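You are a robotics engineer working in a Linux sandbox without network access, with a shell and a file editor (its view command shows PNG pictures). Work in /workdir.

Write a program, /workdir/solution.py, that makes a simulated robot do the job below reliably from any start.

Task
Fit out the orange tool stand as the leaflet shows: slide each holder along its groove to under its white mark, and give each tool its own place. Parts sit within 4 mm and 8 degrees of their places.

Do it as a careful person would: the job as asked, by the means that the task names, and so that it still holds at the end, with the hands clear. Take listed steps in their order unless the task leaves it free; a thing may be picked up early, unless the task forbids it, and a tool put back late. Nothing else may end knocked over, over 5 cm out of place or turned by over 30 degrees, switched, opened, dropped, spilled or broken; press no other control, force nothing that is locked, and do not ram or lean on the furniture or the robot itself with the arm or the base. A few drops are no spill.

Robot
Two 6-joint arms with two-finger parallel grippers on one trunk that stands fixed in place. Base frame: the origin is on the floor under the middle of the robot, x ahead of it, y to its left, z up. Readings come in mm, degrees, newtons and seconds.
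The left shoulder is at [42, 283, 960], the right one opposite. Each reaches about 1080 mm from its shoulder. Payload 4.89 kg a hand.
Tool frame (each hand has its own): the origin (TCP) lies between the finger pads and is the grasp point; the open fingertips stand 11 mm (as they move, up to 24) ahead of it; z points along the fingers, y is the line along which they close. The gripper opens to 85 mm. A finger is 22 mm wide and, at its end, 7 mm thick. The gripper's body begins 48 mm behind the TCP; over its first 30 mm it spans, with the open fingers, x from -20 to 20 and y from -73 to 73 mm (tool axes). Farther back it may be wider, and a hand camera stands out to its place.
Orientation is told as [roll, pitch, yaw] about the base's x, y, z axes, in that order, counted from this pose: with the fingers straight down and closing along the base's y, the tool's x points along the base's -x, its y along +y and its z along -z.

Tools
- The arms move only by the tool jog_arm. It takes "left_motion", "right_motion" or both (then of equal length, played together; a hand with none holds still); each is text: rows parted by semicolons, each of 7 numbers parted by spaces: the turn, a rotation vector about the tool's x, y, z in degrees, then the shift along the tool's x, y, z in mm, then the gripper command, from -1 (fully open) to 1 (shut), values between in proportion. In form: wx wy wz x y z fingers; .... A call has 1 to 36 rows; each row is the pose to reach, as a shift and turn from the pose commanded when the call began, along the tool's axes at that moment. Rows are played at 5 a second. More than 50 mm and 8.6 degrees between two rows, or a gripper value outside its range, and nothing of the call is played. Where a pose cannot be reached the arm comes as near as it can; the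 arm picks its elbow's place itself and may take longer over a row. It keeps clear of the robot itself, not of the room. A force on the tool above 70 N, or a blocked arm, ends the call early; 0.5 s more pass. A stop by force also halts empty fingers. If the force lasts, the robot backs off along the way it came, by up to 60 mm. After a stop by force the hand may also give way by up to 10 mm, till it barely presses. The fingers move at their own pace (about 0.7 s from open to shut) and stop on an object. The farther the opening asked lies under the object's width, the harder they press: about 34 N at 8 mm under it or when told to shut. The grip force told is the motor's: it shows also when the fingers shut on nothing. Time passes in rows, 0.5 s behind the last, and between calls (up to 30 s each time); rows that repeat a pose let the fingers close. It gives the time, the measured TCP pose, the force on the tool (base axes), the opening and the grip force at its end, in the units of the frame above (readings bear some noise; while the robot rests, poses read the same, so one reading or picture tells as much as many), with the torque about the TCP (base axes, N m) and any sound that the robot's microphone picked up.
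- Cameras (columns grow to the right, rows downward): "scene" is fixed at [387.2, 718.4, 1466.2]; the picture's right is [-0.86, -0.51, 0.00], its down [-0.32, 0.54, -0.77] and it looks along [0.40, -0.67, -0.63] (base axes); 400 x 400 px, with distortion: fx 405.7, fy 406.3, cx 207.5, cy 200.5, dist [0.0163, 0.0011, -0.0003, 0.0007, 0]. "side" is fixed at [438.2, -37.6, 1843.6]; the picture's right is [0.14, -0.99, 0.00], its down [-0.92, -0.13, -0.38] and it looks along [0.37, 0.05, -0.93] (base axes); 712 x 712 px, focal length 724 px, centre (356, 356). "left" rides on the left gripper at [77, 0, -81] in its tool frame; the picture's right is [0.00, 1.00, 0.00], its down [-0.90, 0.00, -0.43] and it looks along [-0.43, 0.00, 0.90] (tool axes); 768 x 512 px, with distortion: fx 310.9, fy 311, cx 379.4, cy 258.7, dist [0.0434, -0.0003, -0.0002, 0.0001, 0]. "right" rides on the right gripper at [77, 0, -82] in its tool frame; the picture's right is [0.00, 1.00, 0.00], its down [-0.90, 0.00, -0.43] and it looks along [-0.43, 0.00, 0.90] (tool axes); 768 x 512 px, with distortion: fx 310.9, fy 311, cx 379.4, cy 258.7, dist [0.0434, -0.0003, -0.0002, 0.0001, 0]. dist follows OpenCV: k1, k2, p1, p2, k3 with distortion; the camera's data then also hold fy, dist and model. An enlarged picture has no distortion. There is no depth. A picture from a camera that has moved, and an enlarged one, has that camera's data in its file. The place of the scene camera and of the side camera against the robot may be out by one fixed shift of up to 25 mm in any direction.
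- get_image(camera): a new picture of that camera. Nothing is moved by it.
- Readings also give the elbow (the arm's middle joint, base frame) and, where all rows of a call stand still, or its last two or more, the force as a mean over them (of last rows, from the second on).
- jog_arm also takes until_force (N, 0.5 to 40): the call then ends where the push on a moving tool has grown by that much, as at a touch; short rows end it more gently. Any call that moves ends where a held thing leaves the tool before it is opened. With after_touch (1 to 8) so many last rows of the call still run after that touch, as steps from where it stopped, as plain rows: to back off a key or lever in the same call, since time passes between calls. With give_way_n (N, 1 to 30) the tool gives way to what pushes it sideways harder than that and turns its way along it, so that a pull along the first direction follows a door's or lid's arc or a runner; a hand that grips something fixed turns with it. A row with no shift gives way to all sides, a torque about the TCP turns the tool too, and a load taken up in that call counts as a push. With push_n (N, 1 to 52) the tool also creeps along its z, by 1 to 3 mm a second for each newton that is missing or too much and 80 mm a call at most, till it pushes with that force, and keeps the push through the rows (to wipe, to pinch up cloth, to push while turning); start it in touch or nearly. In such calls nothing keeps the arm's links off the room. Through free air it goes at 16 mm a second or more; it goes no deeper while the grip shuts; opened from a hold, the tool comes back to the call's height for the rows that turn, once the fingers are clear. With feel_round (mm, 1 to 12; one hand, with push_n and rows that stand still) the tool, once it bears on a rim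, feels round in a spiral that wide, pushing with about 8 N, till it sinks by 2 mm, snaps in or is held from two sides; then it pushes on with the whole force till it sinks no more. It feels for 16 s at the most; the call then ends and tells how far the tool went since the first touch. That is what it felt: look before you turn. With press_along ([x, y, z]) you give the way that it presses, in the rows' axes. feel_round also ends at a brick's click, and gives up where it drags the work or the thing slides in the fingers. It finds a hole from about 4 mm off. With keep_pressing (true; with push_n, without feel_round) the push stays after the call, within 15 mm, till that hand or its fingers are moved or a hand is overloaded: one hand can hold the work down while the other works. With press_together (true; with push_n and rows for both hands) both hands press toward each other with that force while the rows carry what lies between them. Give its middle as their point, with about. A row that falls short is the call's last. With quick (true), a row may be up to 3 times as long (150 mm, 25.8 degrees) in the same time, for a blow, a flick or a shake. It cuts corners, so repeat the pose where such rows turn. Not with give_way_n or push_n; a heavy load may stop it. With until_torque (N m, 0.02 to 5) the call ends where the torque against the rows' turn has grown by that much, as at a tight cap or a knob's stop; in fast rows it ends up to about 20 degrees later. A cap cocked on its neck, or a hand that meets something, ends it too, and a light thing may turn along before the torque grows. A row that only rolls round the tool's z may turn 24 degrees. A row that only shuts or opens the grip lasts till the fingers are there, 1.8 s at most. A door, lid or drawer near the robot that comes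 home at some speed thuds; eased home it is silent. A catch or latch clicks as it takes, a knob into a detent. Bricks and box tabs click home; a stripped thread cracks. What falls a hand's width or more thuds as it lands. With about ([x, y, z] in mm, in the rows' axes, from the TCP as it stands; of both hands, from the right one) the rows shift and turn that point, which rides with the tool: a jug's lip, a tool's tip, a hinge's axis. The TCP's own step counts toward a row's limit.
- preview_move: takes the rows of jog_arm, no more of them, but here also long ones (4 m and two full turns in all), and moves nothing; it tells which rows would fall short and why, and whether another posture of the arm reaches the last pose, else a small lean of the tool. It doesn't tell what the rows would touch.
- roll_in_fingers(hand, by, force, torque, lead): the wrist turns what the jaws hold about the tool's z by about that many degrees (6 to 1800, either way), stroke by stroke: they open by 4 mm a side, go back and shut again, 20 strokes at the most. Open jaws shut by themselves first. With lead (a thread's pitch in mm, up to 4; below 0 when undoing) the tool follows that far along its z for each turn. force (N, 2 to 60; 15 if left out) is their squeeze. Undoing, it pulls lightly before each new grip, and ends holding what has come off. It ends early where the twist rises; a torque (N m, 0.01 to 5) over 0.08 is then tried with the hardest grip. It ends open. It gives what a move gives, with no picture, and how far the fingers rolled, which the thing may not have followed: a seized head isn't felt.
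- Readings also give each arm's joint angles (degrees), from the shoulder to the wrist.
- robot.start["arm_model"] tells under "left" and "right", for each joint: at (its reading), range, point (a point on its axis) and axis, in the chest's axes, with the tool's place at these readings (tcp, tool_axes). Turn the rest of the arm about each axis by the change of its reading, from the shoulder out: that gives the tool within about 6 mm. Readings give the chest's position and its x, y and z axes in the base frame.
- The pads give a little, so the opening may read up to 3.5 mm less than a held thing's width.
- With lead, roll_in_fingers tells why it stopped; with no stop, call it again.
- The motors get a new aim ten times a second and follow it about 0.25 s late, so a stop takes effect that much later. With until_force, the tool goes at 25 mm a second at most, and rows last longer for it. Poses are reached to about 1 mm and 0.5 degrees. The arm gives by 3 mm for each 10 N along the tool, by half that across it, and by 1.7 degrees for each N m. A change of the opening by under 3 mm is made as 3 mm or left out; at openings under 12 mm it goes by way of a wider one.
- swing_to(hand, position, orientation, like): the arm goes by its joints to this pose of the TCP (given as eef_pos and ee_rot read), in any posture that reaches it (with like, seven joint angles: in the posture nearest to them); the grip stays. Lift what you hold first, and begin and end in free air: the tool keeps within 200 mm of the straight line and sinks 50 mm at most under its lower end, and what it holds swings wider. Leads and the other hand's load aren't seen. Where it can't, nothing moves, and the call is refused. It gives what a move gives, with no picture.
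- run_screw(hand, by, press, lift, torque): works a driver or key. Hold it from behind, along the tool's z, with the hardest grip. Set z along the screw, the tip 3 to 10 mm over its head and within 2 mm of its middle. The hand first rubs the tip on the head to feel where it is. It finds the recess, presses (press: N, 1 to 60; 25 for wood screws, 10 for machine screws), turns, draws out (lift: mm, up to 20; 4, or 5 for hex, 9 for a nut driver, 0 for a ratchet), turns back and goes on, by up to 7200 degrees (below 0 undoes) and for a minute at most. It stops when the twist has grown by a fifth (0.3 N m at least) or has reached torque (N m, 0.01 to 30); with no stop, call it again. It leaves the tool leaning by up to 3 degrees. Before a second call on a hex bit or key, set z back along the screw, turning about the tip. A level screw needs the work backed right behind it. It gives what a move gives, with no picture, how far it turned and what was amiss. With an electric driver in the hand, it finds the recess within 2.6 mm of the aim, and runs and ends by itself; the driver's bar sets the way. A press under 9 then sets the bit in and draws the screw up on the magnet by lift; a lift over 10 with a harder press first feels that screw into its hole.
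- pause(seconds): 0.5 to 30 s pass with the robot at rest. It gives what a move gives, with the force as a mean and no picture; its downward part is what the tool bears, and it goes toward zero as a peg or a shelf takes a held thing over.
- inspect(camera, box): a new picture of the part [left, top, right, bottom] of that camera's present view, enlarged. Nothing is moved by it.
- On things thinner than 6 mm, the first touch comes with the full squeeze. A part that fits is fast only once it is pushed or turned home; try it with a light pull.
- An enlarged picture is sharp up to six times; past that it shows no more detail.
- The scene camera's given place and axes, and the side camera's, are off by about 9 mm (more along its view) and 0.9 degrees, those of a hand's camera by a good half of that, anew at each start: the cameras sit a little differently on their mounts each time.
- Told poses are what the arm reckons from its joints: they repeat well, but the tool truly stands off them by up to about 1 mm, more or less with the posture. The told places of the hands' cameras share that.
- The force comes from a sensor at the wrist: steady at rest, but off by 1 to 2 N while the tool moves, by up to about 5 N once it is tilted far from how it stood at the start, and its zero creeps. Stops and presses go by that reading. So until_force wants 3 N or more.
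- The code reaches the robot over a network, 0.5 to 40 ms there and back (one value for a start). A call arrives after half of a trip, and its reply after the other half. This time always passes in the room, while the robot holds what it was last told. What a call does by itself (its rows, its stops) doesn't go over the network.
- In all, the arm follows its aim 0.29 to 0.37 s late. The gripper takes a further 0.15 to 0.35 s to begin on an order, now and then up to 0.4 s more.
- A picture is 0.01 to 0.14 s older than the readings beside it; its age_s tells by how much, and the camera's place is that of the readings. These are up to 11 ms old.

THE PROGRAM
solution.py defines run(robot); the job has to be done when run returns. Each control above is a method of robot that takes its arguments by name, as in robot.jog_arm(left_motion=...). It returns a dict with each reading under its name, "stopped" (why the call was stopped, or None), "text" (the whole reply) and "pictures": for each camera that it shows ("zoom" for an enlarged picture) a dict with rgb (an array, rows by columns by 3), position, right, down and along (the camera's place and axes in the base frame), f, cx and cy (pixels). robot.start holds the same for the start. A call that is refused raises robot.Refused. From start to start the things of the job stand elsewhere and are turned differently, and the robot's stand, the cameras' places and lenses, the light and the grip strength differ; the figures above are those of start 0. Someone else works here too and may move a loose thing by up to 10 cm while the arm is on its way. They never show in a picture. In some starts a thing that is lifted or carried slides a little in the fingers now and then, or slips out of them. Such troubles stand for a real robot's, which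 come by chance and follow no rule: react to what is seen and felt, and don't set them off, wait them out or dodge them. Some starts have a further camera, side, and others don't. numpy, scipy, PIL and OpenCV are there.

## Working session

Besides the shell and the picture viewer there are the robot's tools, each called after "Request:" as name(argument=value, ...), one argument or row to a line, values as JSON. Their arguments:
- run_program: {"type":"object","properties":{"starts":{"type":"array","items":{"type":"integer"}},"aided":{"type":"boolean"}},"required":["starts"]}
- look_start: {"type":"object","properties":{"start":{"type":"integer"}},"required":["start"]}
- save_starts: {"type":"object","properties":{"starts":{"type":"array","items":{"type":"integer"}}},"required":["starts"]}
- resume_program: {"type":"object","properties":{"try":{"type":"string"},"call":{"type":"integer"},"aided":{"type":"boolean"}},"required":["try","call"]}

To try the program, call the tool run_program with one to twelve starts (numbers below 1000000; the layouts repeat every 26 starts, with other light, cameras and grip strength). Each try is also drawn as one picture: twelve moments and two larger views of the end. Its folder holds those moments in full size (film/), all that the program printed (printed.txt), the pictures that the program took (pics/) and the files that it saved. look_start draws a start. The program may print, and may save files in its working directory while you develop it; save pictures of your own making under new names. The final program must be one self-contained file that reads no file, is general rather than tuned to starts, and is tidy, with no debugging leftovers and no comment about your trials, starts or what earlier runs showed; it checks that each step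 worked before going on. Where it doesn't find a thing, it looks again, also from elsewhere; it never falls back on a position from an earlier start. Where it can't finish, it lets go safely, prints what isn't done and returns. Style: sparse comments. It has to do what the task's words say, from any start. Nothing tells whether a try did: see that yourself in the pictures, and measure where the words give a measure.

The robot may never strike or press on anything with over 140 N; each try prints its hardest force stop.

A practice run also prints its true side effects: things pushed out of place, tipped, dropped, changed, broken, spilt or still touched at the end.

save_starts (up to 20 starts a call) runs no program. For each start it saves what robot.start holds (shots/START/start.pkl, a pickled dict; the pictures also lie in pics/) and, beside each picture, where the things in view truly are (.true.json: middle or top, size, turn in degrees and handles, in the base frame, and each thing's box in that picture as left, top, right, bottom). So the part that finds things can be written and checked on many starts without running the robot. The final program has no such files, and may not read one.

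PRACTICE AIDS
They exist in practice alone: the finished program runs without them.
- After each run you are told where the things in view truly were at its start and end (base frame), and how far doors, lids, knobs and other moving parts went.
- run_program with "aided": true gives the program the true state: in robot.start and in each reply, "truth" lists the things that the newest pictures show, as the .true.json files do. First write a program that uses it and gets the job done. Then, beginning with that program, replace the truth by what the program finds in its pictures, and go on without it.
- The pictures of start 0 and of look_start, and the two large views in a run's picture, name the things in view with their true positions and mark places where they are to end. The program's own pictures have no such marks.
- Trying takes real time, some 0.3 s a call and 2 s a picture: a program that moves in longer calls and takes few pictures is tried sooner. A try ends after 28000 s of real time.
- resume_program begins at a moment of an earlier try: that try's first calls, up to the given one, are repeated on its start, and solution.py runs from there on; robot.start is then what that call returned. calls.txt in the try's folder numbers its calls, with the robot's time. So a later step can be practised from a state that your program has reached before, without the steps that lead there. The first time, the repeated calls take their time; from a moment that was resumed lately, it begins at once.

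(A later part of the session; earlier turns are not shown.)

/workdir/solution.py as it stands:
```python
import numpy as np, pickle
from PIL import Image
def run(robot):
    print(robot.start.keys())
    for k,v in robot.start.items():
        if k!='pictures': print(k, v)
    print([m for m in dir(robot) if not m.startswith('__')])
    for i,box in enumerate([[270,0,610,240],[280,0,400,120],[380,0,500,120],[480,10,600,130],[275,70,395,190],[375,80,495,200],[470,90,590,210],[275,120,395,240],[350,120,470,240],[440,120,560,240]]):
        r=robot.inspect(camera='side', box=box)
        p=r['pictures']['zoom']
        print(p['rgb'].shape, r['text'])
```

View /tmp/m0.png

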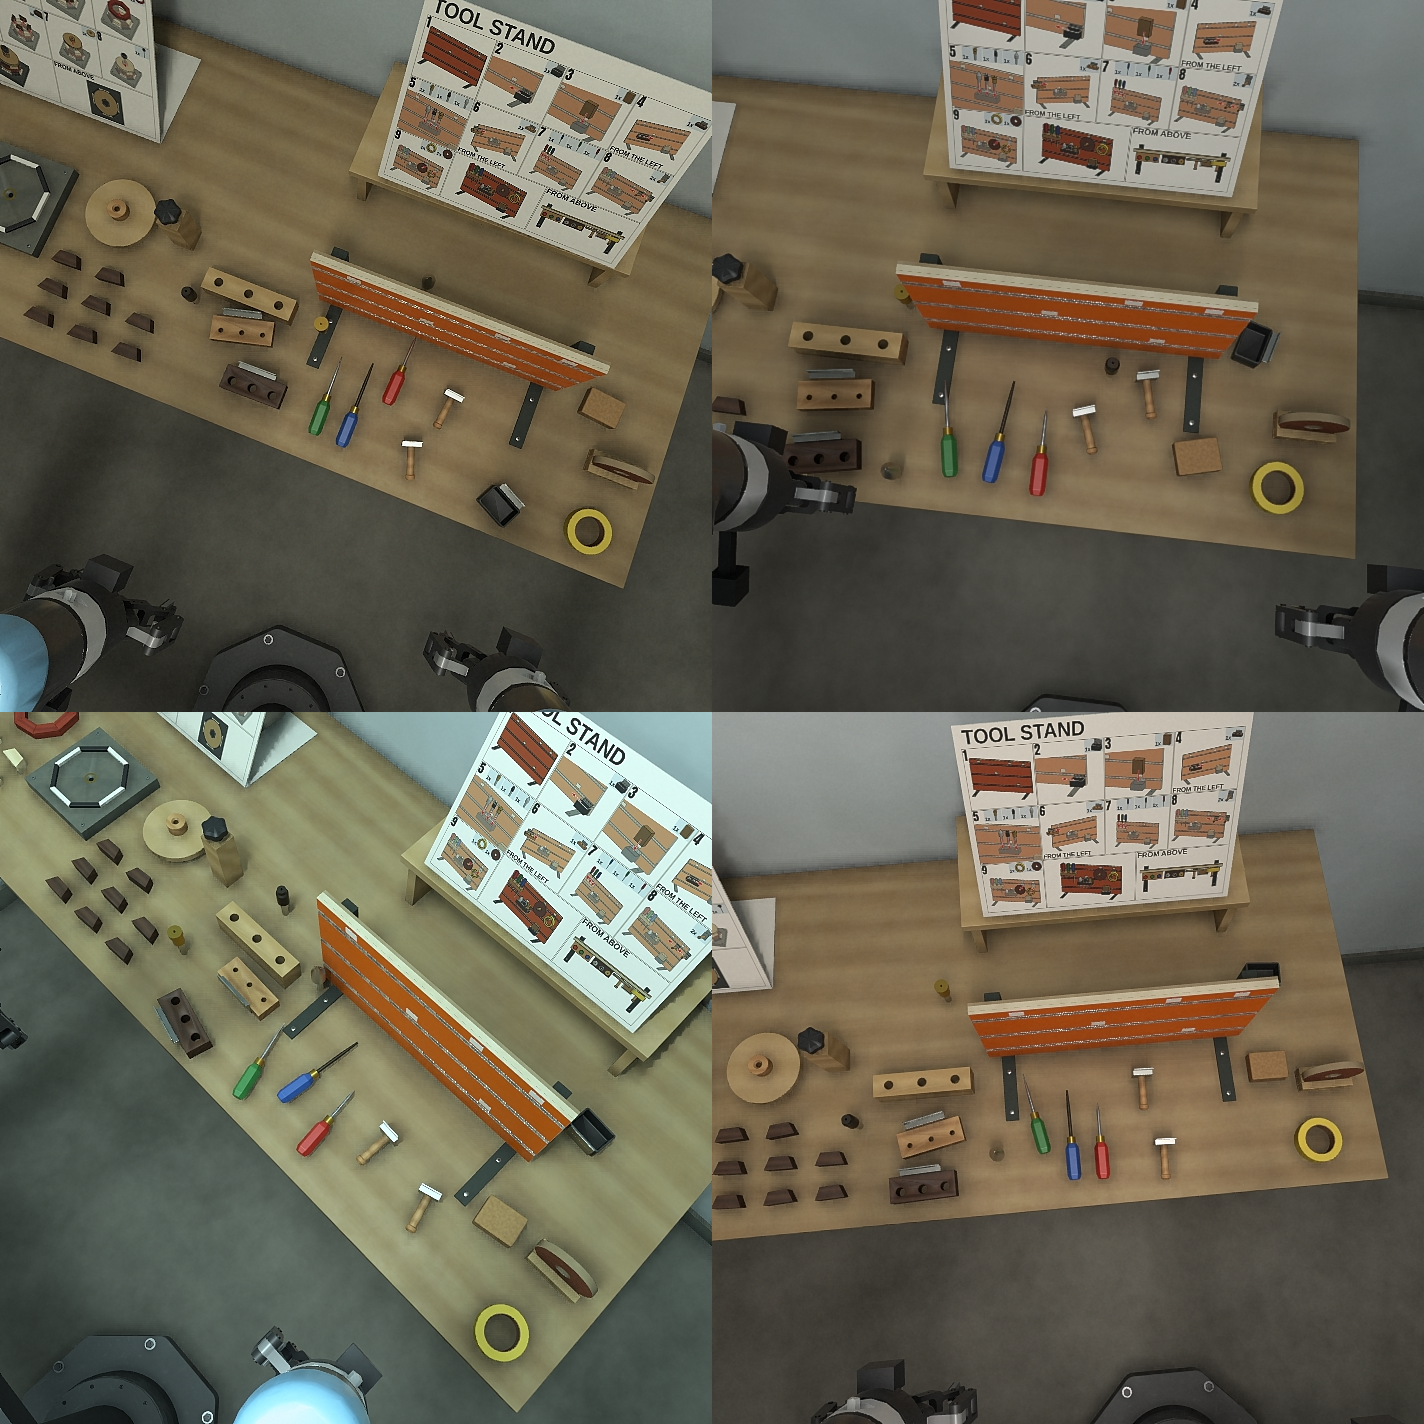

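View /tmp/m1.png

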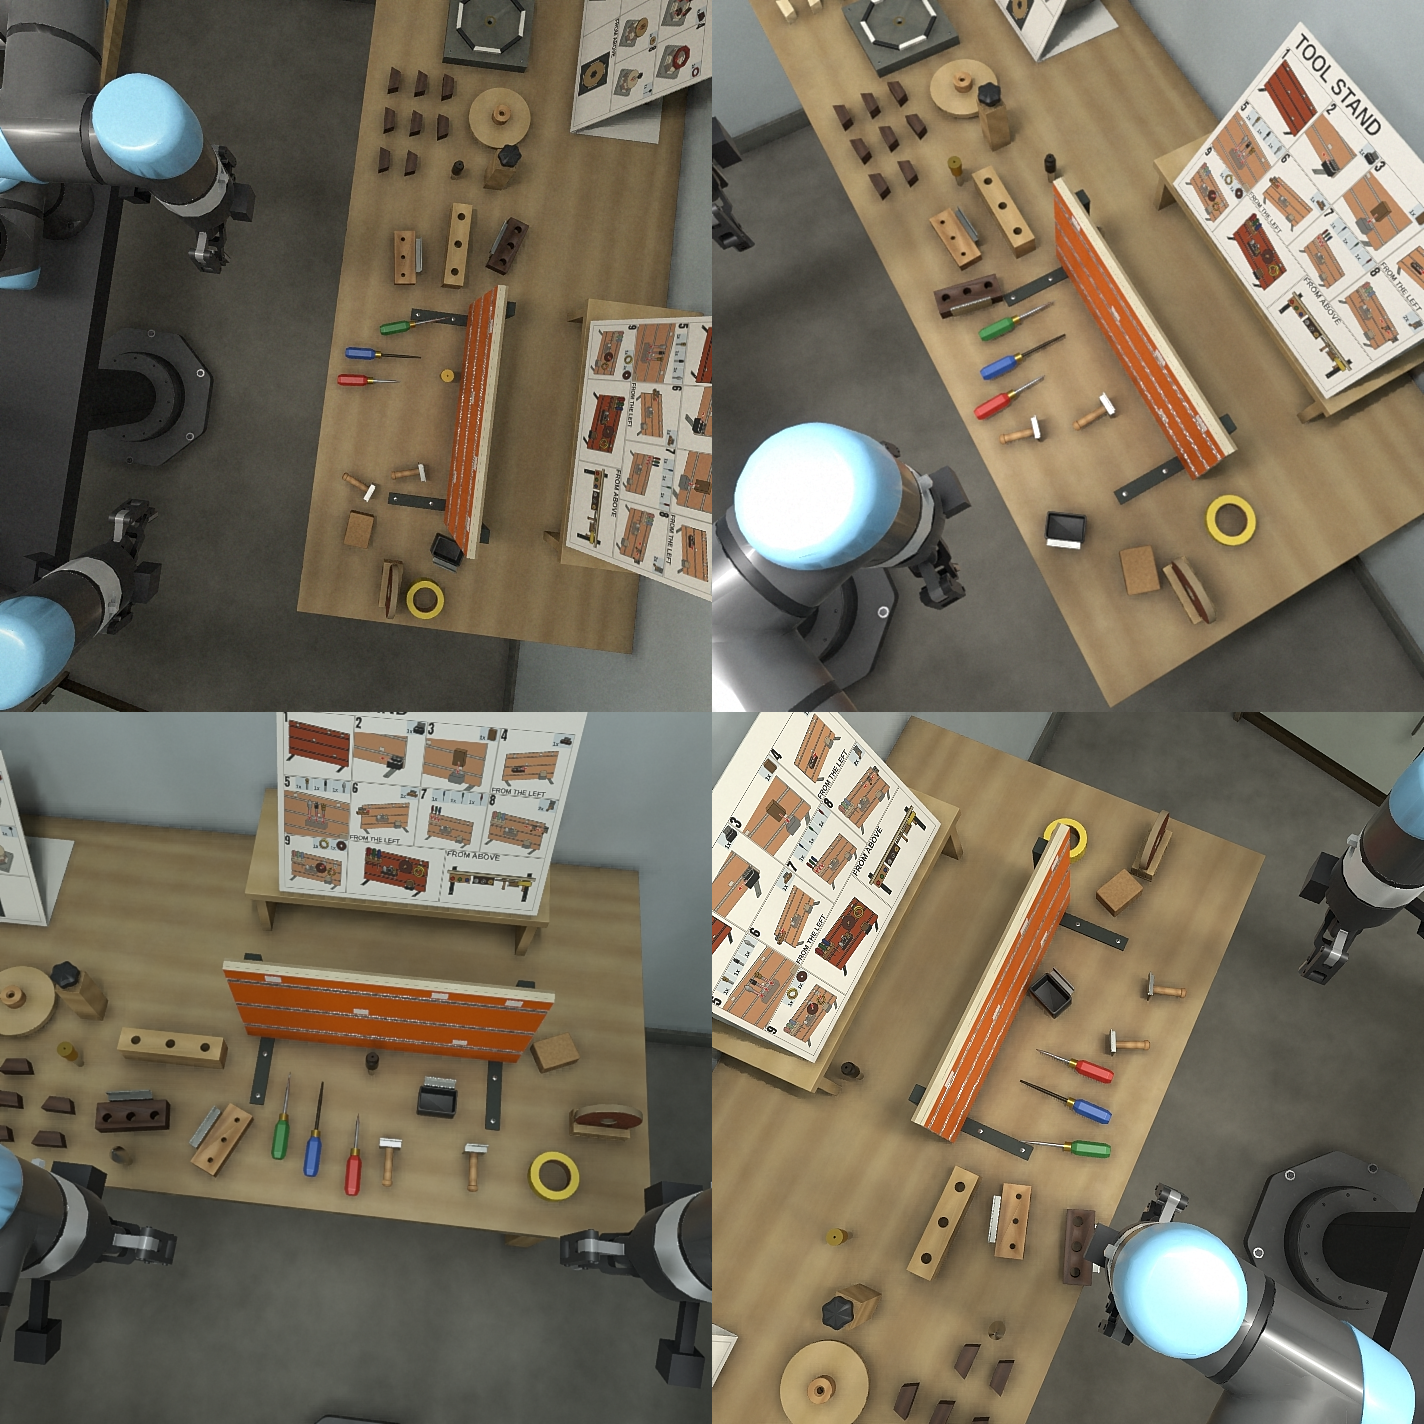

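View /tmp/m2.png

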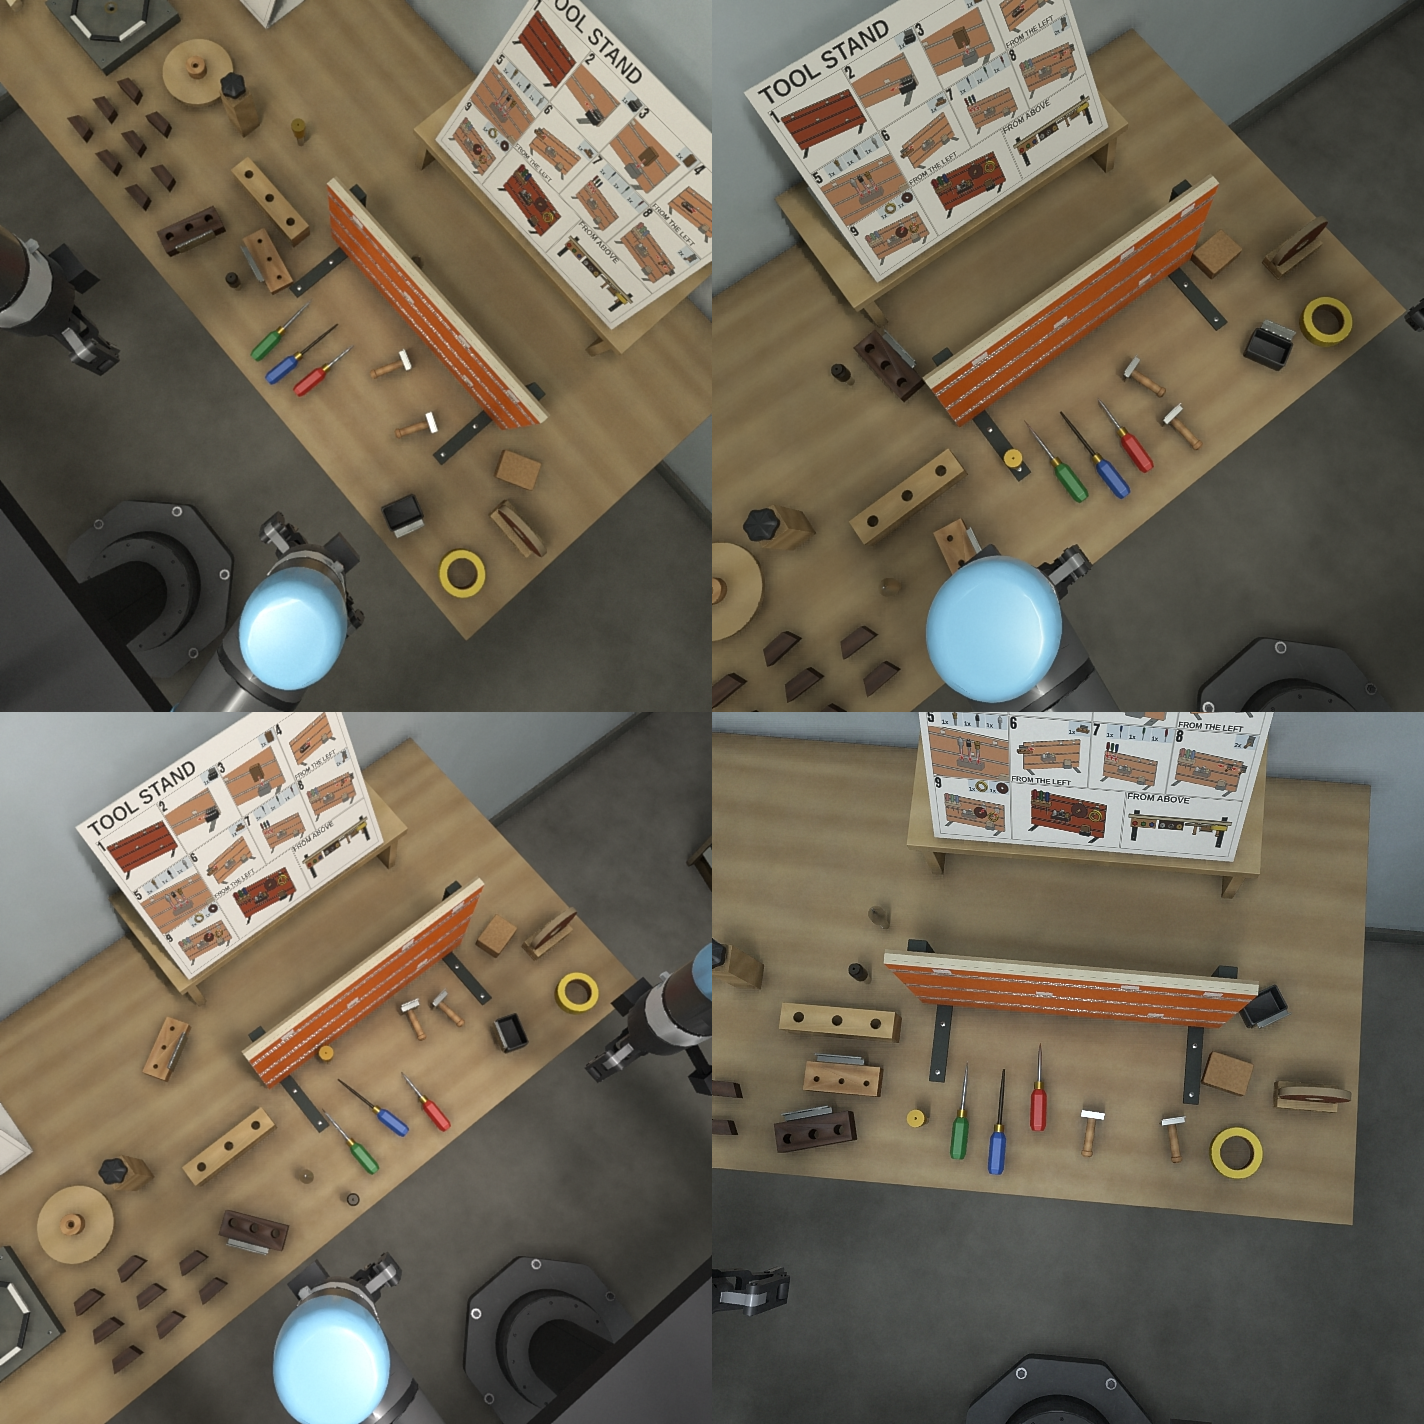

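```bash
cd /workdir; cat > tr.py <<'EOF'
import json,glob,pickle,sys
def truth(s):
    d={}
    for f in glob.glob(f'/workdir/shots/{s}/pics/*.true.json'):
        for t in json.load(open(f))['things']:
            d[(t['name'],tuple(t['centre']))]=t
    return list(d.values())
if __name__=='__main__':
  for s in range(13):
    st=pickle.load(open(f'shots/{s}/start.pkl','rb'))
    print('---',s,st['left_eef_pos'],st['right_eef_pos'],st['left_ee_rot'],st['right_ee_rot'],st['chest position'],list(st['pictures']), st['pictures']['left']['f'],st['pictures']['left']['rgb'].shape,st['pictures']['scene']['rgb'].shape, st['pictures']['scene']['position'])
    print('; '.join(f"{t['name'].replace('slatwall ','').replace('small ','')} {[int(c) for c in t['centre']]} {t['yaw']:.0f}" for t in sorted(truth(s),key=lambda t:t['name'])))
EOF
python3 tr.py
```

```text
--- 0 [513.1, 226.1, 1194.1] [455.1, -134.0, 1191.2] [0.0, 0.0, 0.0] [0.0, -0.1, 0.1] [-0.1, -0.1, 960.0] ['scene', 'right', 'left', 'side'] 310.9 (512, 768, 3) (400, 400, 3) [ 387.2  718.4 1466.2]
beech tool rack [761, 350, 766] -112; black cup centre [904, 299, 779] 125; black pocket [702, -225, 766] -130; blue file [739, 140, 751] -95; gold ring centre [770, 451, 777] 123; green scriber [733, 207, 751] -90; red bradawl [812, -36, 751] -111; silver cone centre [685, 251, 780] 176; peg [663, 14, 763] -104; peg [796, -136, 763] -85; cork block [842, -244, 754] 3; sanding disc [783, -365, 795] -90; walnut centre rack [638, 399, 766] 64; yellow tape roll [656, -357, 752] 137
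--- 1 [508.5, 237.2, 1156.2] [581.6, -156.9, 1115.4] [0.0, 0.0, -0.1] [0.1, 0.0, 0.0] [0.2, -0.0, 960.0] ['scene', 'right', 'left', 'side'] 310.9 (512, 768, 3) (400, 400, 3) [ 616.5 -523.1 1674.7]
beech tool rack [875, 336, 766] -75; black cup centre [892, 440, 779] -153; black pocket [754, -200, 766] -117; blue file [824, 94, 751] -90; gold ring centre [925, 200, 782] -38; green scriber [820, 148, 751] -88; red bradawl [911, 42, 751] -92; silver cone centre [1070, 55, 780] 82; peg [766, -31, 763] -71; peg [870, -57, 763] -96; cork block [977, -313, 754] -6; sanding disc [883, -365, 795] -90; walnut centre rack [790, 277, 766] -89; yellow tape roll [767, -357, 752] 137
--- 2 [589.8, 354.6, 1102.4] [531.8, -176.9, 1154.6] [0.0, 0.0, 0.1] [0.0, 0.0, 0.0] [-0.0, 0.2, 959.9] ['scene', 'right', 'left', 'side'] 310.9 (512, 768, 3) (400, 400, 3) [ 674.4  713.6 1597.7]
beech tool rack [757, 454, 766] -82; black cup centre [836, 37, 779] 176; black pocket [903, -182, 766] 162; blue file [727, 193, 751] -97; gold ring centre [912, 366, 777] 4; green scriber [722, 276, 751] -78; red bradawl [703, 129, 751] -90; silver cone centre [645, 341, 780] -92; peg [804, -25, 763] -77; peg [739, 63, 763] -71; cork block [720, -105, 754] 14; sanding disc [783, -265, 795] -90; walnut centre rack [661, 457, 766] -79; walnut segment [660, 614, 751] -87; yellow tape roll [687, -226, 752] -31
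--- 3 [516.2, 291.7, 1137.9] [509.2, -233.1, 1121.0] [0.0, 0.0, -0.1] [0.1, 0.0, 0.0] [0.1, -0.1, 960.1] ['scene', 'right', 'left', 'side'] 310.9 (512, 768, 3) (400, 400, 3) [ 667.2  641.  1620.2]
beech tool rack [813, 300, 766] 87; black cup centre [967, 370, 779] -164; black pocket [1024, -266, 766] 84; blue file [801, 108, 751] -97; gold ring centre [787, 437, 777] -73; green scriber [747, 189, 751] -74; red bradawl [751, 37, 751] -84; silver cone centre [907, 219, 780] -150; peg [773, -46, 763] -94; peg [752, -164, 763] -74; cork block [826, -258, 754] 9; sanding disc [833, -365, 795] -90; walnut centre rack [695, 327, 766] 76; yellow tape roll [710, -362, 752] 3
--- 4 [457.2, 386.4, 1136.6] [388.0, -26.5, 1187.2] [0.0, -0.1, 0.0] [0.1, 0.0, -0.1] [0.1, 0.1, 959.9] ['scene', 'right', 'left', 'side'] 310.9 (512, 768, 3) (400, 400, 3) [ 679.8 -482.5 1624.1]
beech tool rack [794, 439, 766] -78; black cup centre [823, 567, 779] -7; black pocket [1030, -186, 766] 85; blue file [774, 194, 751] -90; gold ring centre [1049, 399, 777] 167; green scriber [817, 255, 751] -79; red bradawl [758, 143, 751] -91; silver cone centre [745, 321, 780] 21; peg [839, 59, 763] -92; peg [714, 36, 763] -92; cork block [863, -168, 754] -1; sanding disc [833, -265, 795] -90; walnut centre rack [710, 454, 766] -88; yellow tape roll [723, -235, 752] -112
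--- 5 [511.2, 320.4, 1186.9] [459.3, -118.8, 1174.3] [0.0, 0.0, 0.0] [0.0, -0.1, 0.0] [-0.1, 0.0, 960.1] ['scene', 'right', 'left', 'side'] 310.9 (512, 768, 3) (400, 400, 3) [ 548.3  655.  1724.2]
beech tool rack [784, 411, 766] -83; black cup centre [862, 600, 779] -64; black pocket [940, -185, 766] 164; blue file [760, 200, 751] -87; gold ring centre [889, 172, 777] 68; green scriber [818, 274, 751] -72; red bradawl [738, 143, 751] -85; peg [839, -38, 763] -72; peg [739, -72, 763] -112; cork block [754, -163, 754] -6; sanding disc [833, -265, 795] -90; walnut centre rack [987, 463, 766] 71; yellow tape roll [906, -285, 752] 95
--- 6 [480.7, 288.6, 1131.2] [538.3, -157.9, 1172.3] [0.0, 0.0, 0.0] [0.0, 0.0, -0.1] [-0.1, 0.1, 960.1] ['scene', 'right', 'left', 'side'] 310.9 (512, 768, 3) (400, 400, 3) [ 410.   995.2 1666.7]
beech tool rack [739, 344, 766] -86; black cup centre [946, 374, 779] 170; black pocket [661, -200, 766] 145; blue file [739, 89, 751] -91; gold ring centre [793, 451, 777] 103; green scriber [763, 152, 751] -91; red bradawl [687, 36, 751] -87; silver cone centre [952, 209, 780] 169; peg [787, -61, 763] -88; peg [669, -30, 763] -105; cork block [732, -305, 754] -19; sanding disc [783, -365, 795] -90; walnut centre rack [704, 225, 766] 169; yellow tape roll [894, -310, 752] -83
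--- 7 [484.0, 283.4, 1160.4] [522.2, -203.4, 1158.8] [0.0, 0.1, 0.0] [0.0, 0.0, 0.0] [-0.1, 0.1, 960.0] ['scene', 'right', 'left', 'side'] 310.9 (512, 768, 3) (400, 400, 3) [ 443.9  703.2 1583.8]
beech tool rack [692, 292, 766] -24; black cup centre [836, 61, 779] 134; black pocket [795, -51, 766] -91; blue file [727, 140, 751] -90; gold ring centre [796, 553, 777] -11; green scriber [744, 195, 751] -89; red bradawl [692, 73, 751] -88; silver cone centre [640, 433, 780] -39; peg [679, 18, 763] -89; peg [686, -116, 763] -88; cork block [900, -242, 754] 24; sanding disc [783, -315, 795] -90; walnut centre rack [717, 439, 766] -81; yellow tape roll [689, -242, 752] -5
--- 8 [583.4, 214.9, 1148.9] [526.0, -192.8, 1129.6] [0.0, 0.0, 0.0] [0.0, 0.1, 0.0] [0.1, 0.0, 959.9] ['scene', 'right', 'left', 'side'] 310.9 (512, 768, 3) (400, 400, 3) [ 654.4 -600.5 1681.4]
beech tool rack [743, 252, 766] -72; black cup centre [1069, 143, 779] 73; black pocket [834, -110, 766] 157; blue file [744, 43, 751] -89; gold ring centre [967, 378, 777] -86; green scriber [714, 112, 751] -73; red bradawl [754, -17, 751] -87; silver cone centre [692, 401, 780] -136; peg [684, -83, 763] -66; peg [664, -194, 763] -72; cork block [805, -323, 754] -25; sanding disc [783, -415, 795] -90; walnut centre rack [625, 243, 766] 111; yellow tape roll [930, -375, 752] 168
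--- 9 [523.2, 202.0, 1197.7] [537.0, -160.3, 1102.4] [0.0, 0.0, 0.0] [0.1, 0.0, -0.1] [-0.1, -0.0, 960.0] ['scene', 'right', 'left', 'side'] 310.9 (512, 768, 3) (400, 400, 3) [ 284.  1010.8 1583.2]
beech tool rack [756, 267, 766] 78; black cup centre [689, 267, 779] -77; black pocket [653, -225, 766] 163; blue file [702, 99, 751] -91; gold ring centre [953, 407, 777] 65; green scriber [703, 154, 751] -84; red bradawl [713, 51, 751] -90; silver cone centre [954, 86, 780] -6; peg [799, -20, 763] -109; peg [763, -128, 763] -113; cork block [850, -296, 754] 28; sanding disc [783, -365, 795] -90; walnut centre rack [690, 393, 766] 166; yellow tape roll [665, -360, 752] -43
--- 10 [613.1, 230.4, 1096.4] [588.3, -290.5, 1142.6] [-0.1, -0.1, 0.0] [0.0, 0.0, 0.1] [-0.1, -0.0, 959.9] ['scene', 'right', 'left', 'side'] 310.9 (512, 768, 3) (400, 400, 3) [ 431.  -694.  1468.9]
beech tool rack [712, 280, 766] 170; black cup centre [1041, 271, 779] 54; black pocket [686, -275, 766] -153; blue file [724, 44, 751] -90; gold ring centre [779, 145, 782] -112; green scriber [752, 96, 751] -90; red bradawl [719, -11, 751] -93; silver cone centre [744, 382, 780] -34; peg [760, -89, 763] -72; peg [666, -86, 763] -84; cork block [856, -315, 754] 4; sanding disc [783, -415, 795] -90; walnut centre rack [1022, 205, 766] -173; walnut segment [660, 464, 751] -87; walnut segment [718, 464, 751] -91; yellow tape roll [663, -376, 752] -97
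--- 11 [546.0, 263.2, 1170.9] [559.1, -207.3, 1100.3] [0.0, 0.1, -0.1] [0.1, 0.1, 0.0] [-0.1, 0.1, 960.0] ['scene', 'right', 'left', 'side'] 310.9 (512, 768, 3) (400, 400, 3) [ 579.2 -580.3 1754.6]
beech tool rack [1050, 280, 766] 122; black cup centre [627, 182, 779] 164; black pocket [685, -229, 766] -19; blue file [737, 52, 751] -77; gold ring centre [854, 63, 777] 138; green scriber [715, 123, 751] -88; red bradawl [686, -29, 751] -91; silver cone centre [707, 221, 780] -141; peg [785, -173, 763] -82; peg [808, -109, 763] -104; cork block [846, -341, 754] 15; sanding disc [783, -415, 795] -90; walnut centre rack [690, 352, 766] 38; yellow tape roll [665, -384, 752] -53
--- 12 [572.0, 350.0, 1129.5] [467.1, -80.8, 1171.1] [0.0, 0.0, -0.1] [0.0, 0.0, 0.0] [-0.0, 0.0, 960.0] ['scene', 'right', 'left', 'side'] 310.9 (512, 768, 3) (400, 400, 3) [ 634.7  724.4 1522.2]
beech tool rack [804, 385, 766] -90; black cup centre [957, 370, 779] -72; black pocket [961, -243, 766] 121; blue file [756, 142, 751] -89; gold ring centre [748, 256, 777] 177; green scriber [769, 200, 751] -90; red bradawl [814, 87, 751] -86; silver cone centre [1047, 352, 780] 167; peg [748, 5, 763] -93; peg [751, -122, 763] -77; cork block [857, -195, 754] -14; sanding disc [833, -315, 795] -90; walnut centre rack [721, 417, 766] -75; yellow tape roll [740, -216, 752] -26
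```

```bash
mkdir -p /workdir/src; cd /workdir; cat > src/kin0.py <<'EOF'
import numpy as np
from scipy.spatial.transform import Rotation as Rot
R0 = np.diag([-1.0, 1.0, -1.0])
def pose(R=None, p=(0,0,0)):
    T=np.eye(4)
    if R is not None: T[:3,:3]=R
    T[:3,3]=p
    return T
def inv(T):
    return pose(T[:3,:3].T, -T[:3,:3].T@T[:3,3])
def rot(ax,deg):
    return Rot.from_euler(ax,deg,degrees=True).as_matrix()
def read_pose(r,h):
    return pose(Rot.from_euler('xyz',r[h+'_ee_rot'],degrees=True).as_matrix()@R0, r[h+'_eef_pos'])
MIR=np.diag([1.,-1,1,1])
def fk(h,q):
    q1,q2,q4,q5,q6,q7=np.radians(q)
    u=np.array([np.cos(q1),-np.sin(q1),0]); v=np.array([np.sin(q1),np.cos(q1),0]); z=np.array([0,0,1.])
    B=np.array([60,420,960.])
    E=B+425*(np.sin(q2)*u+np.cos(q2)*z)
    P=E+392*(np.sin(q2+q4)*u+np.cos(q2+q4)*z)
    a=q2+q4-q5
    w=np.cos(a)*u-np.sin(a)*z; d=-(np.sin(a)*u+np.cos(a)*z)
    W=P-134*v+100*w
    tz=np.sin(q6)*d-np.cos(q6)*v
    x0=-w; y0=np.cross(tz,x0)
    tx=np.cos(q7)*x0-np.sin(q7)*y0
    T=pose(np.c_[tx,np.cross(tz,tx),tz],W+242*tz)
    return T if h=='left' else MIR@T@MIR
LO=np.array([-170,-95,2,-66,-170,-175.]);HI=np.array([170,112,164,273,170,175.])
def ik(h,T,s=1):
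    if h!='left': T=MIR@T@MIR
    tz=T[:3,2];tx=T[:3,0]
    W=T[:3,3]-242*tz-[60,420,960]
    r=np.hypot(W[0],W[1])
    if r<135: return None
    q1=-np.arctan2(W[1],W[0])-np.arcsin(134/r)
    u=np.array([np.cos(q1),-np.sin(q1),0]); v=np.array([np.sin(q1),np.cos(q1),0]); z=np.array([0,0,1.])
    q6=s*np.arccos(np.clip(-tz@v,-1,1))
    a=np.arctan2(-s*tz@u,-s*tz@z)
    w=np.cos(a)*u-np.sin(a)*z
    x0=-w;y0=np.cross(tz,x0)
    q7=np.arctan2(-tx@y0,tx@x0)
    P=W-100*w; pu,pz=P@u,P[2]
    c=(pu*pu+pz*pz-425**2-392**2)/(2*425*392)
    if abs(c)>1: return None
    q4=np.arccos(c)
    q2=np.arctan2(pu,pz)-np.arctan2(392*np.sin(q4),425+392*np.cos(q4))
    q=np.degrees([q1,q2,q4,q2+q4-a,q6,q7])
    q[3]=(q[3]+66)%360-66
    return q if np.all(q>=LO) and np.all(q<=HI) else None
def q_of(r,h):
    return np.delete(np.array(r[h+'_joint angles'],float),2)
CAM=pose(np.array([[0,1,0],[-0.903,0,-0.4297],[-0.4297,0,0.903]]).T,[77,0,-81])
def look_pose(eye,target,down):
    z=np.array(target,float)-eye; z/=np.linalg.norm(z)
    x=np.cross(down,z); x/=np.linalg.norm(x)
    T=pose(np.c_[x,np.cross(z,x),z],eye)@inv(CAM)
    T[:3,:3]=Rot.from_matrix(T[:3,:3]).as_matrix()
    return T
class R:
    def __init__(s,robot):
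        s.robot=robot; s.r=robot.start; s.g={'left':-1,'right':-1}
    def T(s,h): return read_pose(s.r,h)
    def rows(s,h,Ts,**kw):
        for i in range(0,len(Ts),36):
            I=inv(s.T(h)); out=[]
            for T in Ts[i:i+36]:
                D=I@T
                out.append(' '.join('%.3f'%x for x in [*Rot.from_matrix(D[:3,:3]).as_rotvec(degrees=True),*D[:3,3],s.g[h]]))
            s.r=s.robot.jog_arm(**{h+'_motion':';'.join(out)},**kw)
            if s.r['stopped']: print('stopped',s.r['stopped']); break
        return s.r
    def line(s,h,T,step=45,**kw):
        A=s.T(h); rv=Rot.from_matrix(A[:3,:3].T@T[:3,:3]).as_rotvec()
        n=int(max(np.linalg.norm(T[:3,3]-A[:3,3])/step,np.degrees(np.linalg.norm(rv))/7.5))+1
        return s.rows(h,[pose(A[:3,:3]@Rot.from_rotvec(rv*k/n).as_matrix(),A[:3,3]+(T[:3,3]-A[:3,3])*k/n) for k in range(1,n+1)],**kw)
    def joint(s,h,q):
        q0=q_of(s.r,h); n=1
        while True:
            Ts=[fk(h,q0+(q-q0)*k/n) for k in range(n+1)]
            if all(np.linalg.norm(a[:3,3]-b[:3,3])<42 and np.degrees(Rot.from_matrix(a[:3,:3].T@b[:3,:3]).magnitude())<7.5 for a,b in zip(Ts,Ts[1:])): break
            n+=1
        return s.rows(h,Ts[1:])
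    def grip(s,h,g):
        s.g[h]=g
        s.r=s.robot.jog_arm(**{h+'_motion':f'0 0 0 0 0 0 {g}'}); return s.r
EOF
cat > t1.py <<'EOF'
import sys; sys.path.insert(0,'src')
from kin0 import *
import pickle
for s in range(4):
    st=pickle.load(open(f'shots/{s}/start.pkl','rb'))
    for h in ['left','right']:
        q=q_of(st,h); T=read_pose(st,h)
        print(np.round(fk(h,q)-T,3)[:3].ravel(), np.round(ik(h,T)-q,2))
        p=st['pictures'][h]
        C=pose(np.c_[p['right'],p['down'],p['along']],p['position'])
        print(np.round(inv(T)@C,4)[:3].ravel(), p['f'],p['cx'],p['cy'],p.get('dist'))
print(st['pictures']['left'].keys())
EOF
python3 t1.py
```

```text
[ 0.    -0.    -0.     0.244  0.    -0.    -0.    -0.105  0.    -0.
  0.    -0.167] [-0.01 -0.03  0.01 -0.03  0.   -0.01]
[ 4.000e-04 -9.033e-01 -4.291e-01  7.760e+01  1.000e+00  8.000e-04
 -7.000e-04  3.000e-01  1.000e-03 -4.291e-01  9.033e-01 -8.100e+01] 310.9 379.4 258.7 [ 0.0434 -0.0003 -0.0002  0.0001  0.    ]
[-0.     0.002 -0.002  0.26   0.002  0.    -0.    -0.372  0.002  0.
 -0.    -0.22 ] [ 0.07 -0.05  0.04  0.08  0.03 -0.03]
[-8.00000e-04 -9.03700e-01 -4.28200e-01  7.67614e+01  1.00000e+00
 -6.00000e-04 -8.00000e-04 -1.06580e+00  4.00000e-04 -4.28200e-01
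  9.03700e-01 -8.06341e+01] 310.9 379.4 258.7 [ 0.0434 -0.0003 -0.0002  0.0001  0.    ]
[-0.    -0.002  0.002  0.098 -0.002  0.    -0.     0.096 -0.002 -0.
  0.     0.501] [ 0.01  0.05  0.   -0.05  0.   -0.09]
[-8.00000e-04 -9.02200e-01 -4.31200e-01  7.79008e+01  1.00000e+00
 -1.50000e-03  1.40000e-03  3.64000e-01 -1.80000e-03 -4.31200e-01
  9.02200e-01 -8.12000e+01] 310.9 379.4 258.7 [ 0.0434 -0.0003 -0.0002  0.0001  0.    ]
[ 0.     0.    -0.     0.213 -0.     0.    -0.     0.418  0.    -0.
  0.    -0.032] [-0.03 -0.07  0.08  0.04  0.   -0.03]
[-1.30000e-03 -9.02800e-01 -4.30200e-01  7.64000e+01  1.00000e+00
 -1.50000e-03  3.00000e-04 -9.59700e-01 -1.10000e-03 -4.30100e-01
  9.02800e-01 -8.04018e+01] 310.9 379.4 258.7 [ 0.0434 -0.0003 -0.0002  0.0001  0.    ]
[ 0.     0.    -0.    -0.051  0.    -0.    -0.    -0.013  0.    -0.
  0.     0.147] [-0.    0.01  0.01  0.02  0.   -0.  ]
[-2.0000e-04 -9.0270e-01 -4.3010e-01  7.5899e+01  1.0000e+00  6.0000e-04
 -2.0000e-03  6.3250e-01  2.1000e-03 -4.3010e-01  9.0280e-01 -8.0900e+01] 310.9 379.4 258.7 [ 0.0434 -0.0003 -0.0002  0.0001  0.    ]
[ 0.     0.002 -0.002  0.246  0.002 -0.    -0.    -0.278  0.002 -0.
  0.    -0.727] [ 0.04 -0.07 -0.01  0.02  0.   -0.06]
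[-9.000e-04 -9.028e-01 -4.300e-01  7.780e+01  1.000e+00 -1.000e-04
 -2.000e-03  3.000e-01  1.800e-03 -4.300e-01  9.028e-01 -8.040e+01] 310.9 379.4 258.7 [ 0.0434 -0.0003 -0.0002  0.0001  0.    ]
[ 0.     0.     0.    -0.392  0.     0.    -0.    -0.141 -0.    -0.
  0.    -0.003] [-0.02  0.05 -0.04  0.    0.   -0.02]
[ 1.40000e-03 -9.02200e-01 -4.31400e-01  7.68016e+01  1.00000e+00
  1.70000e-03 -1.00000e-04  8.66000e-01  8.00000e-04 -4.31400e-01
  9.02200e-01 -8.09000e+01] 310.9 379.4 258.7 [ 0.0434 -0.0003 -0.0002  0.0001  0.    ]
[ 0.     0.    -0.    -0.047 -0.     0.    -0.     0.388  0.    -0.
  0.     0.139] [-0.05 -0.02  0.04  0.03  0.   -0.05]
[-3.00000e-04 -9.02400e-01 -4.30900e-01  7.78000e+01  1.00000e+00
 -0.00000e+00 -6.00000e-04 -6.59500e-01  5.00000e-04 -4.30900e-01
  9.02400e-01 -8.05013e+01] 310.9 379.4 258.7 [ 0.0434 -0.0003 -0.0002  0.0001  0.    ]
dict_keys(['position', 'right', 'down', 'along', 'f', 'cx', 'cy', 'fy', 'dist', 'model', 'age_s', 'rgb'])
```

Request:
save_starts(
  starts=[26,27,53],
)

```text
shots/26: start.pkl, pics/000_scene.true.json, pics/000_right.true.json, pics/000_left.true.json, pics/000_side.true.json
shots/27: start.pkl, pics/000_scene.true.json, pics/000_right.true.json, pics/000_left.true.json, pics/000_side.true.json
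shots/53: start.pkl, pics/000_scene.true.json, pics/000_right.true.json, pics/000_left.true.json, pics/000_side.true.json
```

```bash
cd /workdir; sed -i 's/for s in range(13):/for s in map(int,sys.argv[1:]):/' tr.py; python3 tr.py 26 27 53
cat > /tmp/ex.py <<'EOF'
def run(robot):
    import os,sys,time
    print(os.getcwd(), sys.argv, os.cpu_count(), sys.path)
    r=R(robot)
    def go(h,eye,tgt,down,boxes=()):
        T=look_pose(np.array(eye,float),tgt,down)
        q=ik(h,T)
        print(h,eye,np.round(T[:3,3]),q if q is None else np.round(q))
        if q is None: return
        t=time.time()
        r.joint(h,q)
        print('err',np.round(r.T(h)[:3,3]-T[:3,3],1),r.r['t'],time.time()-t,list(r.r['pictures']))
        robot.get_image(camera=h)
        for b in boxes: robot.inspect(camera=h,box=b)
    go('right',[560,-50,1050],[890,0,880],[0,0,1],[[192,128,576,384]])
    print(r.r['text'])
    go('right',[650,-400,1000],[890,-230,880],[0,0,1],[[192,128,576,384]])
    go('right',[800,-480,1000],[890,-230,920],[0,0,1],[[256,170,512,341]])
EOF
cat src/kin0.py /tmp/ex.py > solution.py
cat > t1.py <<'EOF'
import sys; sys.path.insert(0,'src')
from kin0 import *
for eye,tgt in [([560,-50,1050],[890,0,880]),([650,-400,1000],[890,-230,880]),([800,-480,1000],[890,-230,920])]:
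  for down in [0,0,1],[0,0,-1]:
    T=look_pose(np.array(eye,float),tgt,down); print(np.round(T[:3,3]),np.round(T[:3,2],2),ik('right',T),ik('right',T,-1))
EOF
python3 t1.py
```

```text
--- 26 [476.2, 295.5, 1158.0] [536.2, -164.2, 1161.0] [0.0, 0.0, 0.0] [0.0, 0.0, 0.0] [0.1, 0.1, 959.9] ['scene', 'right', 'left', 'side'] 310.9 (512, 768, 3) (400, 400, 3) [ 626.8  796.3 1474.1]
beech tool rack [761, 350, 766] -112; black cup centre [904, 298, 779] 125; black pocket [702, -225, 766] -130; blue file [739, 140, 751] -95; gold ring centre [770, 451, 777] 123; green scriber [733, 206, 751] -90; red bradawl [812, -36, 751] -111; silver cone centre [685, 251, 780] 176; peg [663, 13, 763] -105; peg [796, -136, 763] -85; cork block [842, -245, 754] 3; sanding disc [783, -365, 795] -90; walnut centre rack [638, 398, 766] 64; yellow tape roll [656, -357, 752] 137
--- 27 [585.2, 317.7, 1128.4] [542.6, -140.4, 1160.5] [0.0, 0.1, 0.0] [0.0, 0.0, -0.1] [-0.1, 0.1, 959.9] ['scene', 'right', 'left', 'side'] 310.9 (512, 768, 3) (400, 400, 3) [ 521.4 -792.8 1888.1]
beech tool rack [875, 336, 766] -75; black cup centre [892, 440, 779] -153; black pocket [754, -200, 766] -117; blue file [824, 94, 751] -90; gold ring centre [925, 200, 782] -38; green scriber [820, 148, 751] -88; red bradawl [911, 42, 751] -92; silver cone centre [1070, 55, 780] 82; peg [766, -31, 763] -71; peg [870, -57, 763] -96; cork block [977, -313, 754] -6; sanding disc [883, -365, 795] -90; walnut centre rack [790, 277, 766] -89; yellow tape roll [767, -357, 752] 137
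--- 53 [622.8, 303.4, 1102.8] [521.7, -205.8, 1173.3] [0.0, 0.1, 0.0] [0.0, 0.0, -0.1] [-0.1, -0.1, 960.2] ['scene', 'right', 'left', 'side'] 310.9 (512, 768, 3) (400, 400, 3) [ 756.7 -662.6 1578.2]
beech tool rack [875, 336, 766] -75; black cup centre [892, 440, 779] -153; black pocket [754, -200, 766] -117; blue file [824, 94, 751] -90; gold ring centre [925, 200, 782] -38; green scriber [820, 148, 751] -88; red bradawl [911, 42, 751] -92; silver cone centre [1070, 55, 780] 82; peg [766, -31, 763] -71; peg [870, -57, 763] -96; cork block [977, -313, 754] -6; sanding disc [883, -365, 795] -90; walnut centre rack [790, 277, 766] -89; walnut segment [760, 514, 751] -87; yellow tape roll [767, -357, 752] 137
[ 669.  -33. 1033.] [ 0.6   0.09 -0.79] [ 25.04902853  20.91125532  98.38263851 155.70625199  99.93067141
  13.15984438] [  25.04902853   38.17008995   53.32126203  -52.09628986  -99.93067141
 -166.84015562]
[638. -38. 971.] [ 0.99  0.15 -0.03] None [  29.49155615   25.2187656   107.7467433    41.31345336 -110.86797799
    0.58863076]
[ 741. -336.  992.] [ 0.55  0.39 -0.74] [-15.17903222  18.71555754 109.37926903 158.21053831  58.68124905
 -41.86457865] [-15.17903222  33.86011708  69.69743335 -46.32673783 -58.68124905
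 138.13542135]
[ 720. -351.  928.] [0.81 0.58 0.06] [ -25.30315891   56.81464402  107.81001491  261.22936193   29.54902866
 -174.24815903] [-25.30315891  29.16487428 114.99914477  60.76872206 -29.54902866
   5.75184097]
[ 838. -375. 1003.] [ 0.25  0.7  -0.67] [-20.3857777   35.78444069  74.89747613 110.03478519  42.20734702
 -90.87362342] None
[ 831. -394.  936.] [0.33 0.93 0.15] [-26.8258788   74.07309229  32.92387149 -34.33417097  11.15989678
 -50.79645483] [-26.8258788   64.38549598  77.08633538 180.14069661 -11.15989678
 129.20354517]
```

Request:
run_program(
  starts=[0],
)

```text
start 0: the program ran to its end; ended at 7 s after 9 calls; force stops 0; side effects: none; picture: runs/004_start0/film.png
truly, at the start (base frame, mm): beech tool rack middle [761.0, 350.0, 766.0], turned -112.0 degrees; walnut centre rack middle [638.0, 399.0, 766.0], turned 64.0 degrees; slatwall peg middle [663.0, 14.0, 763.0], turned -104.0 degrees; slatwall peg middle [796.0, -136.0, 763.0], turned -85.0 degrees; black slatwall pocket middle [702.0, -225.0, 766.0], turned -130.0 degrees; red bradawl middle [812.0, -36.0, 751.0], turned -111.0 degrees; green scriber middle [733.0, 207.0, 751.0], turned -90.0 degrees; blue file middle [739.0, 140.0, 751.0], turned -95.0 degrees; silver cone centre middle [685.0, 251.0, 780.0], turned 176.0 degrees; black cup centre middle [904.0, 299.0, 779.0], turned 125.0 degrees; gold ring centre middle [770.0, 451.0, 777.0], turned 123.0 degrees; small sanding disc middle [783.0, -365.0, 795.0], turned -90.0 degrees; yellow tape roll middle [656.0, -357.0, 752.0], turned 137.0 degrees; small cork block middle [842.0, -244.0, 754.0], turned 3.0 degrees
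truly, at the end (base frame, mm): beech tool rack middle [761.0, 350.0, 766.0], turned -112.0 degrees; walnut centre rack middle [638.0, 399.0, 766.0], turned 64.0 degrees; slatwall peg middle [663.0, 14.0, 763.0], turned -104.0 degrees; slatwall peg middle [796.0, -136.0, 763.0], turned -85.0 degrees; black slatwall pocket middle [702.0, -225.0, 766.0], turned -130.0 degrees; red bradawl middle [812.0, -36.0, 751.0], turned -111.0 degrees; green scriber middle [733.0, 207.0, 751.0], turned -90.0 degrees; blue file middle [739.0, 140.0, 751.0], turned -95.0 degrees; silver cone centre middle [685.0, 251.0, 780.0], turned 176.0 degrees; black cup centre middle [904.0, 299.0, 779.0], turned 125.0 degrees; gold ring centre middle [770.0, 451.0, 777.0], turned 123.0 degrees; small sanding disc middle [783.0, -365.0, 795.0], turned -90.0 degrees; yellow tape roll middle [656.0, -357.0, 752.0], turned 137.0 degrees; small cork block middle [842.0, -244.0, 754.0], turned 3.0 degrees
right [560, -50, 1050] [ 669.  -33. 1033.] [ 25.  21.  98. 156. 100.  13.]
err [-0.6  0.1  0.4] 2.8 2.3380556106567383 []
t: 2.8
left_eef_pos: [513.2, 226.2, 1194.1]
left_ee_rot: [0.0, 0.0, 0.0]
left_contact_force: [0.6, 0.2, -0.1]
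left_ft_torque: [-0.05, 0.08, 0.0]
left_opening: 85.1
left_gripper_force: 0.0
left_joint angles: [7.4, -1.9, 0.0, 84.4, 82.5, 90.0, 7.4]
left_elbow: [45.0, 415.0, 1385.1]
right_eef_pos: [668.6, -33.4, 1033.1]
right_ee_rot: [-0.1, -37.5, 8.7]
right_contact_force: [0.4, -0.7, -2.4]
right_ft_torque: [0.03, -0.18, 0.11]
right_opening: 85.1
right_gripper_force: 0.0
right_joint angles: [25.1, 20.8, 0.0, 98.4, 155.6, 100.0, 13.2]
right_elbow: [194.0, -349.7, 1356.9]
right joints allow a turn about the tool's z of: [160.0, -180.0]
chest position: [0.0, -0.1, 960.0]
chest axes: [[1.0, 0.0, -0.0001], [0.0, 1.0, 0.0], [0.0001, 0.0, 1.0]]
right [650, -400, 1000] [ 741. -336.  992.] [-15.  19. 109. 158.  59. -42.]
err [ 0.  -0.8 -0.5] 5.3 2.2563798427581787 []
right [800, -480, 1000] [ 838. -375. 1003.] [-20.  36.  75. 110.  42. -91.]
err [ 0.1  0.2 -0.3] 7.3 1.583662748336792 []
```

```bash
cd /workdir; ls runs/004_start0/pics; cat runs/004_start0/calls.txt | cut -c1-150; cat runs/004_start0/pics/003*.json
```

```text
000_left.json
000_left.png
000_right.json
000_right.png
000_scene.json
000_scene.png
000_side.json
000_side.png
002_right.json
002_right.png
003_zoom.json
003_zoom.png
006_right.json
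006_right.png
007_zoom.json
007_zoom.png
009_right.json
009_right.png
010_zoom.json
010_zoom.png
1 2.8 s jog_arm
2 2.8 s get_image
3 2.8 s inspect
4 5.3 s jog_arm
5 5.4 s get_image
6 5.4 s inspect
7 7.3 s jog_arm
8 7.3 s get_image
9 7.3 s inspect
{"position": [559.2, -51.1, 1049.5], "right": [-0.1497, 0.9887, -0.002], "down": [0.4496, 0.0699, 0.8905], "along": [0.8806, 0.1324, -0.455], "f": 626.5, "cx": 375.1, "cy": 261.2, "age_s": 0.057}
```

View /workdir/runs/004_start0/pics/002_right.png

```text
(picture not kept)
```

View /workdir/runs/004_start0/pics/010_zoom.png

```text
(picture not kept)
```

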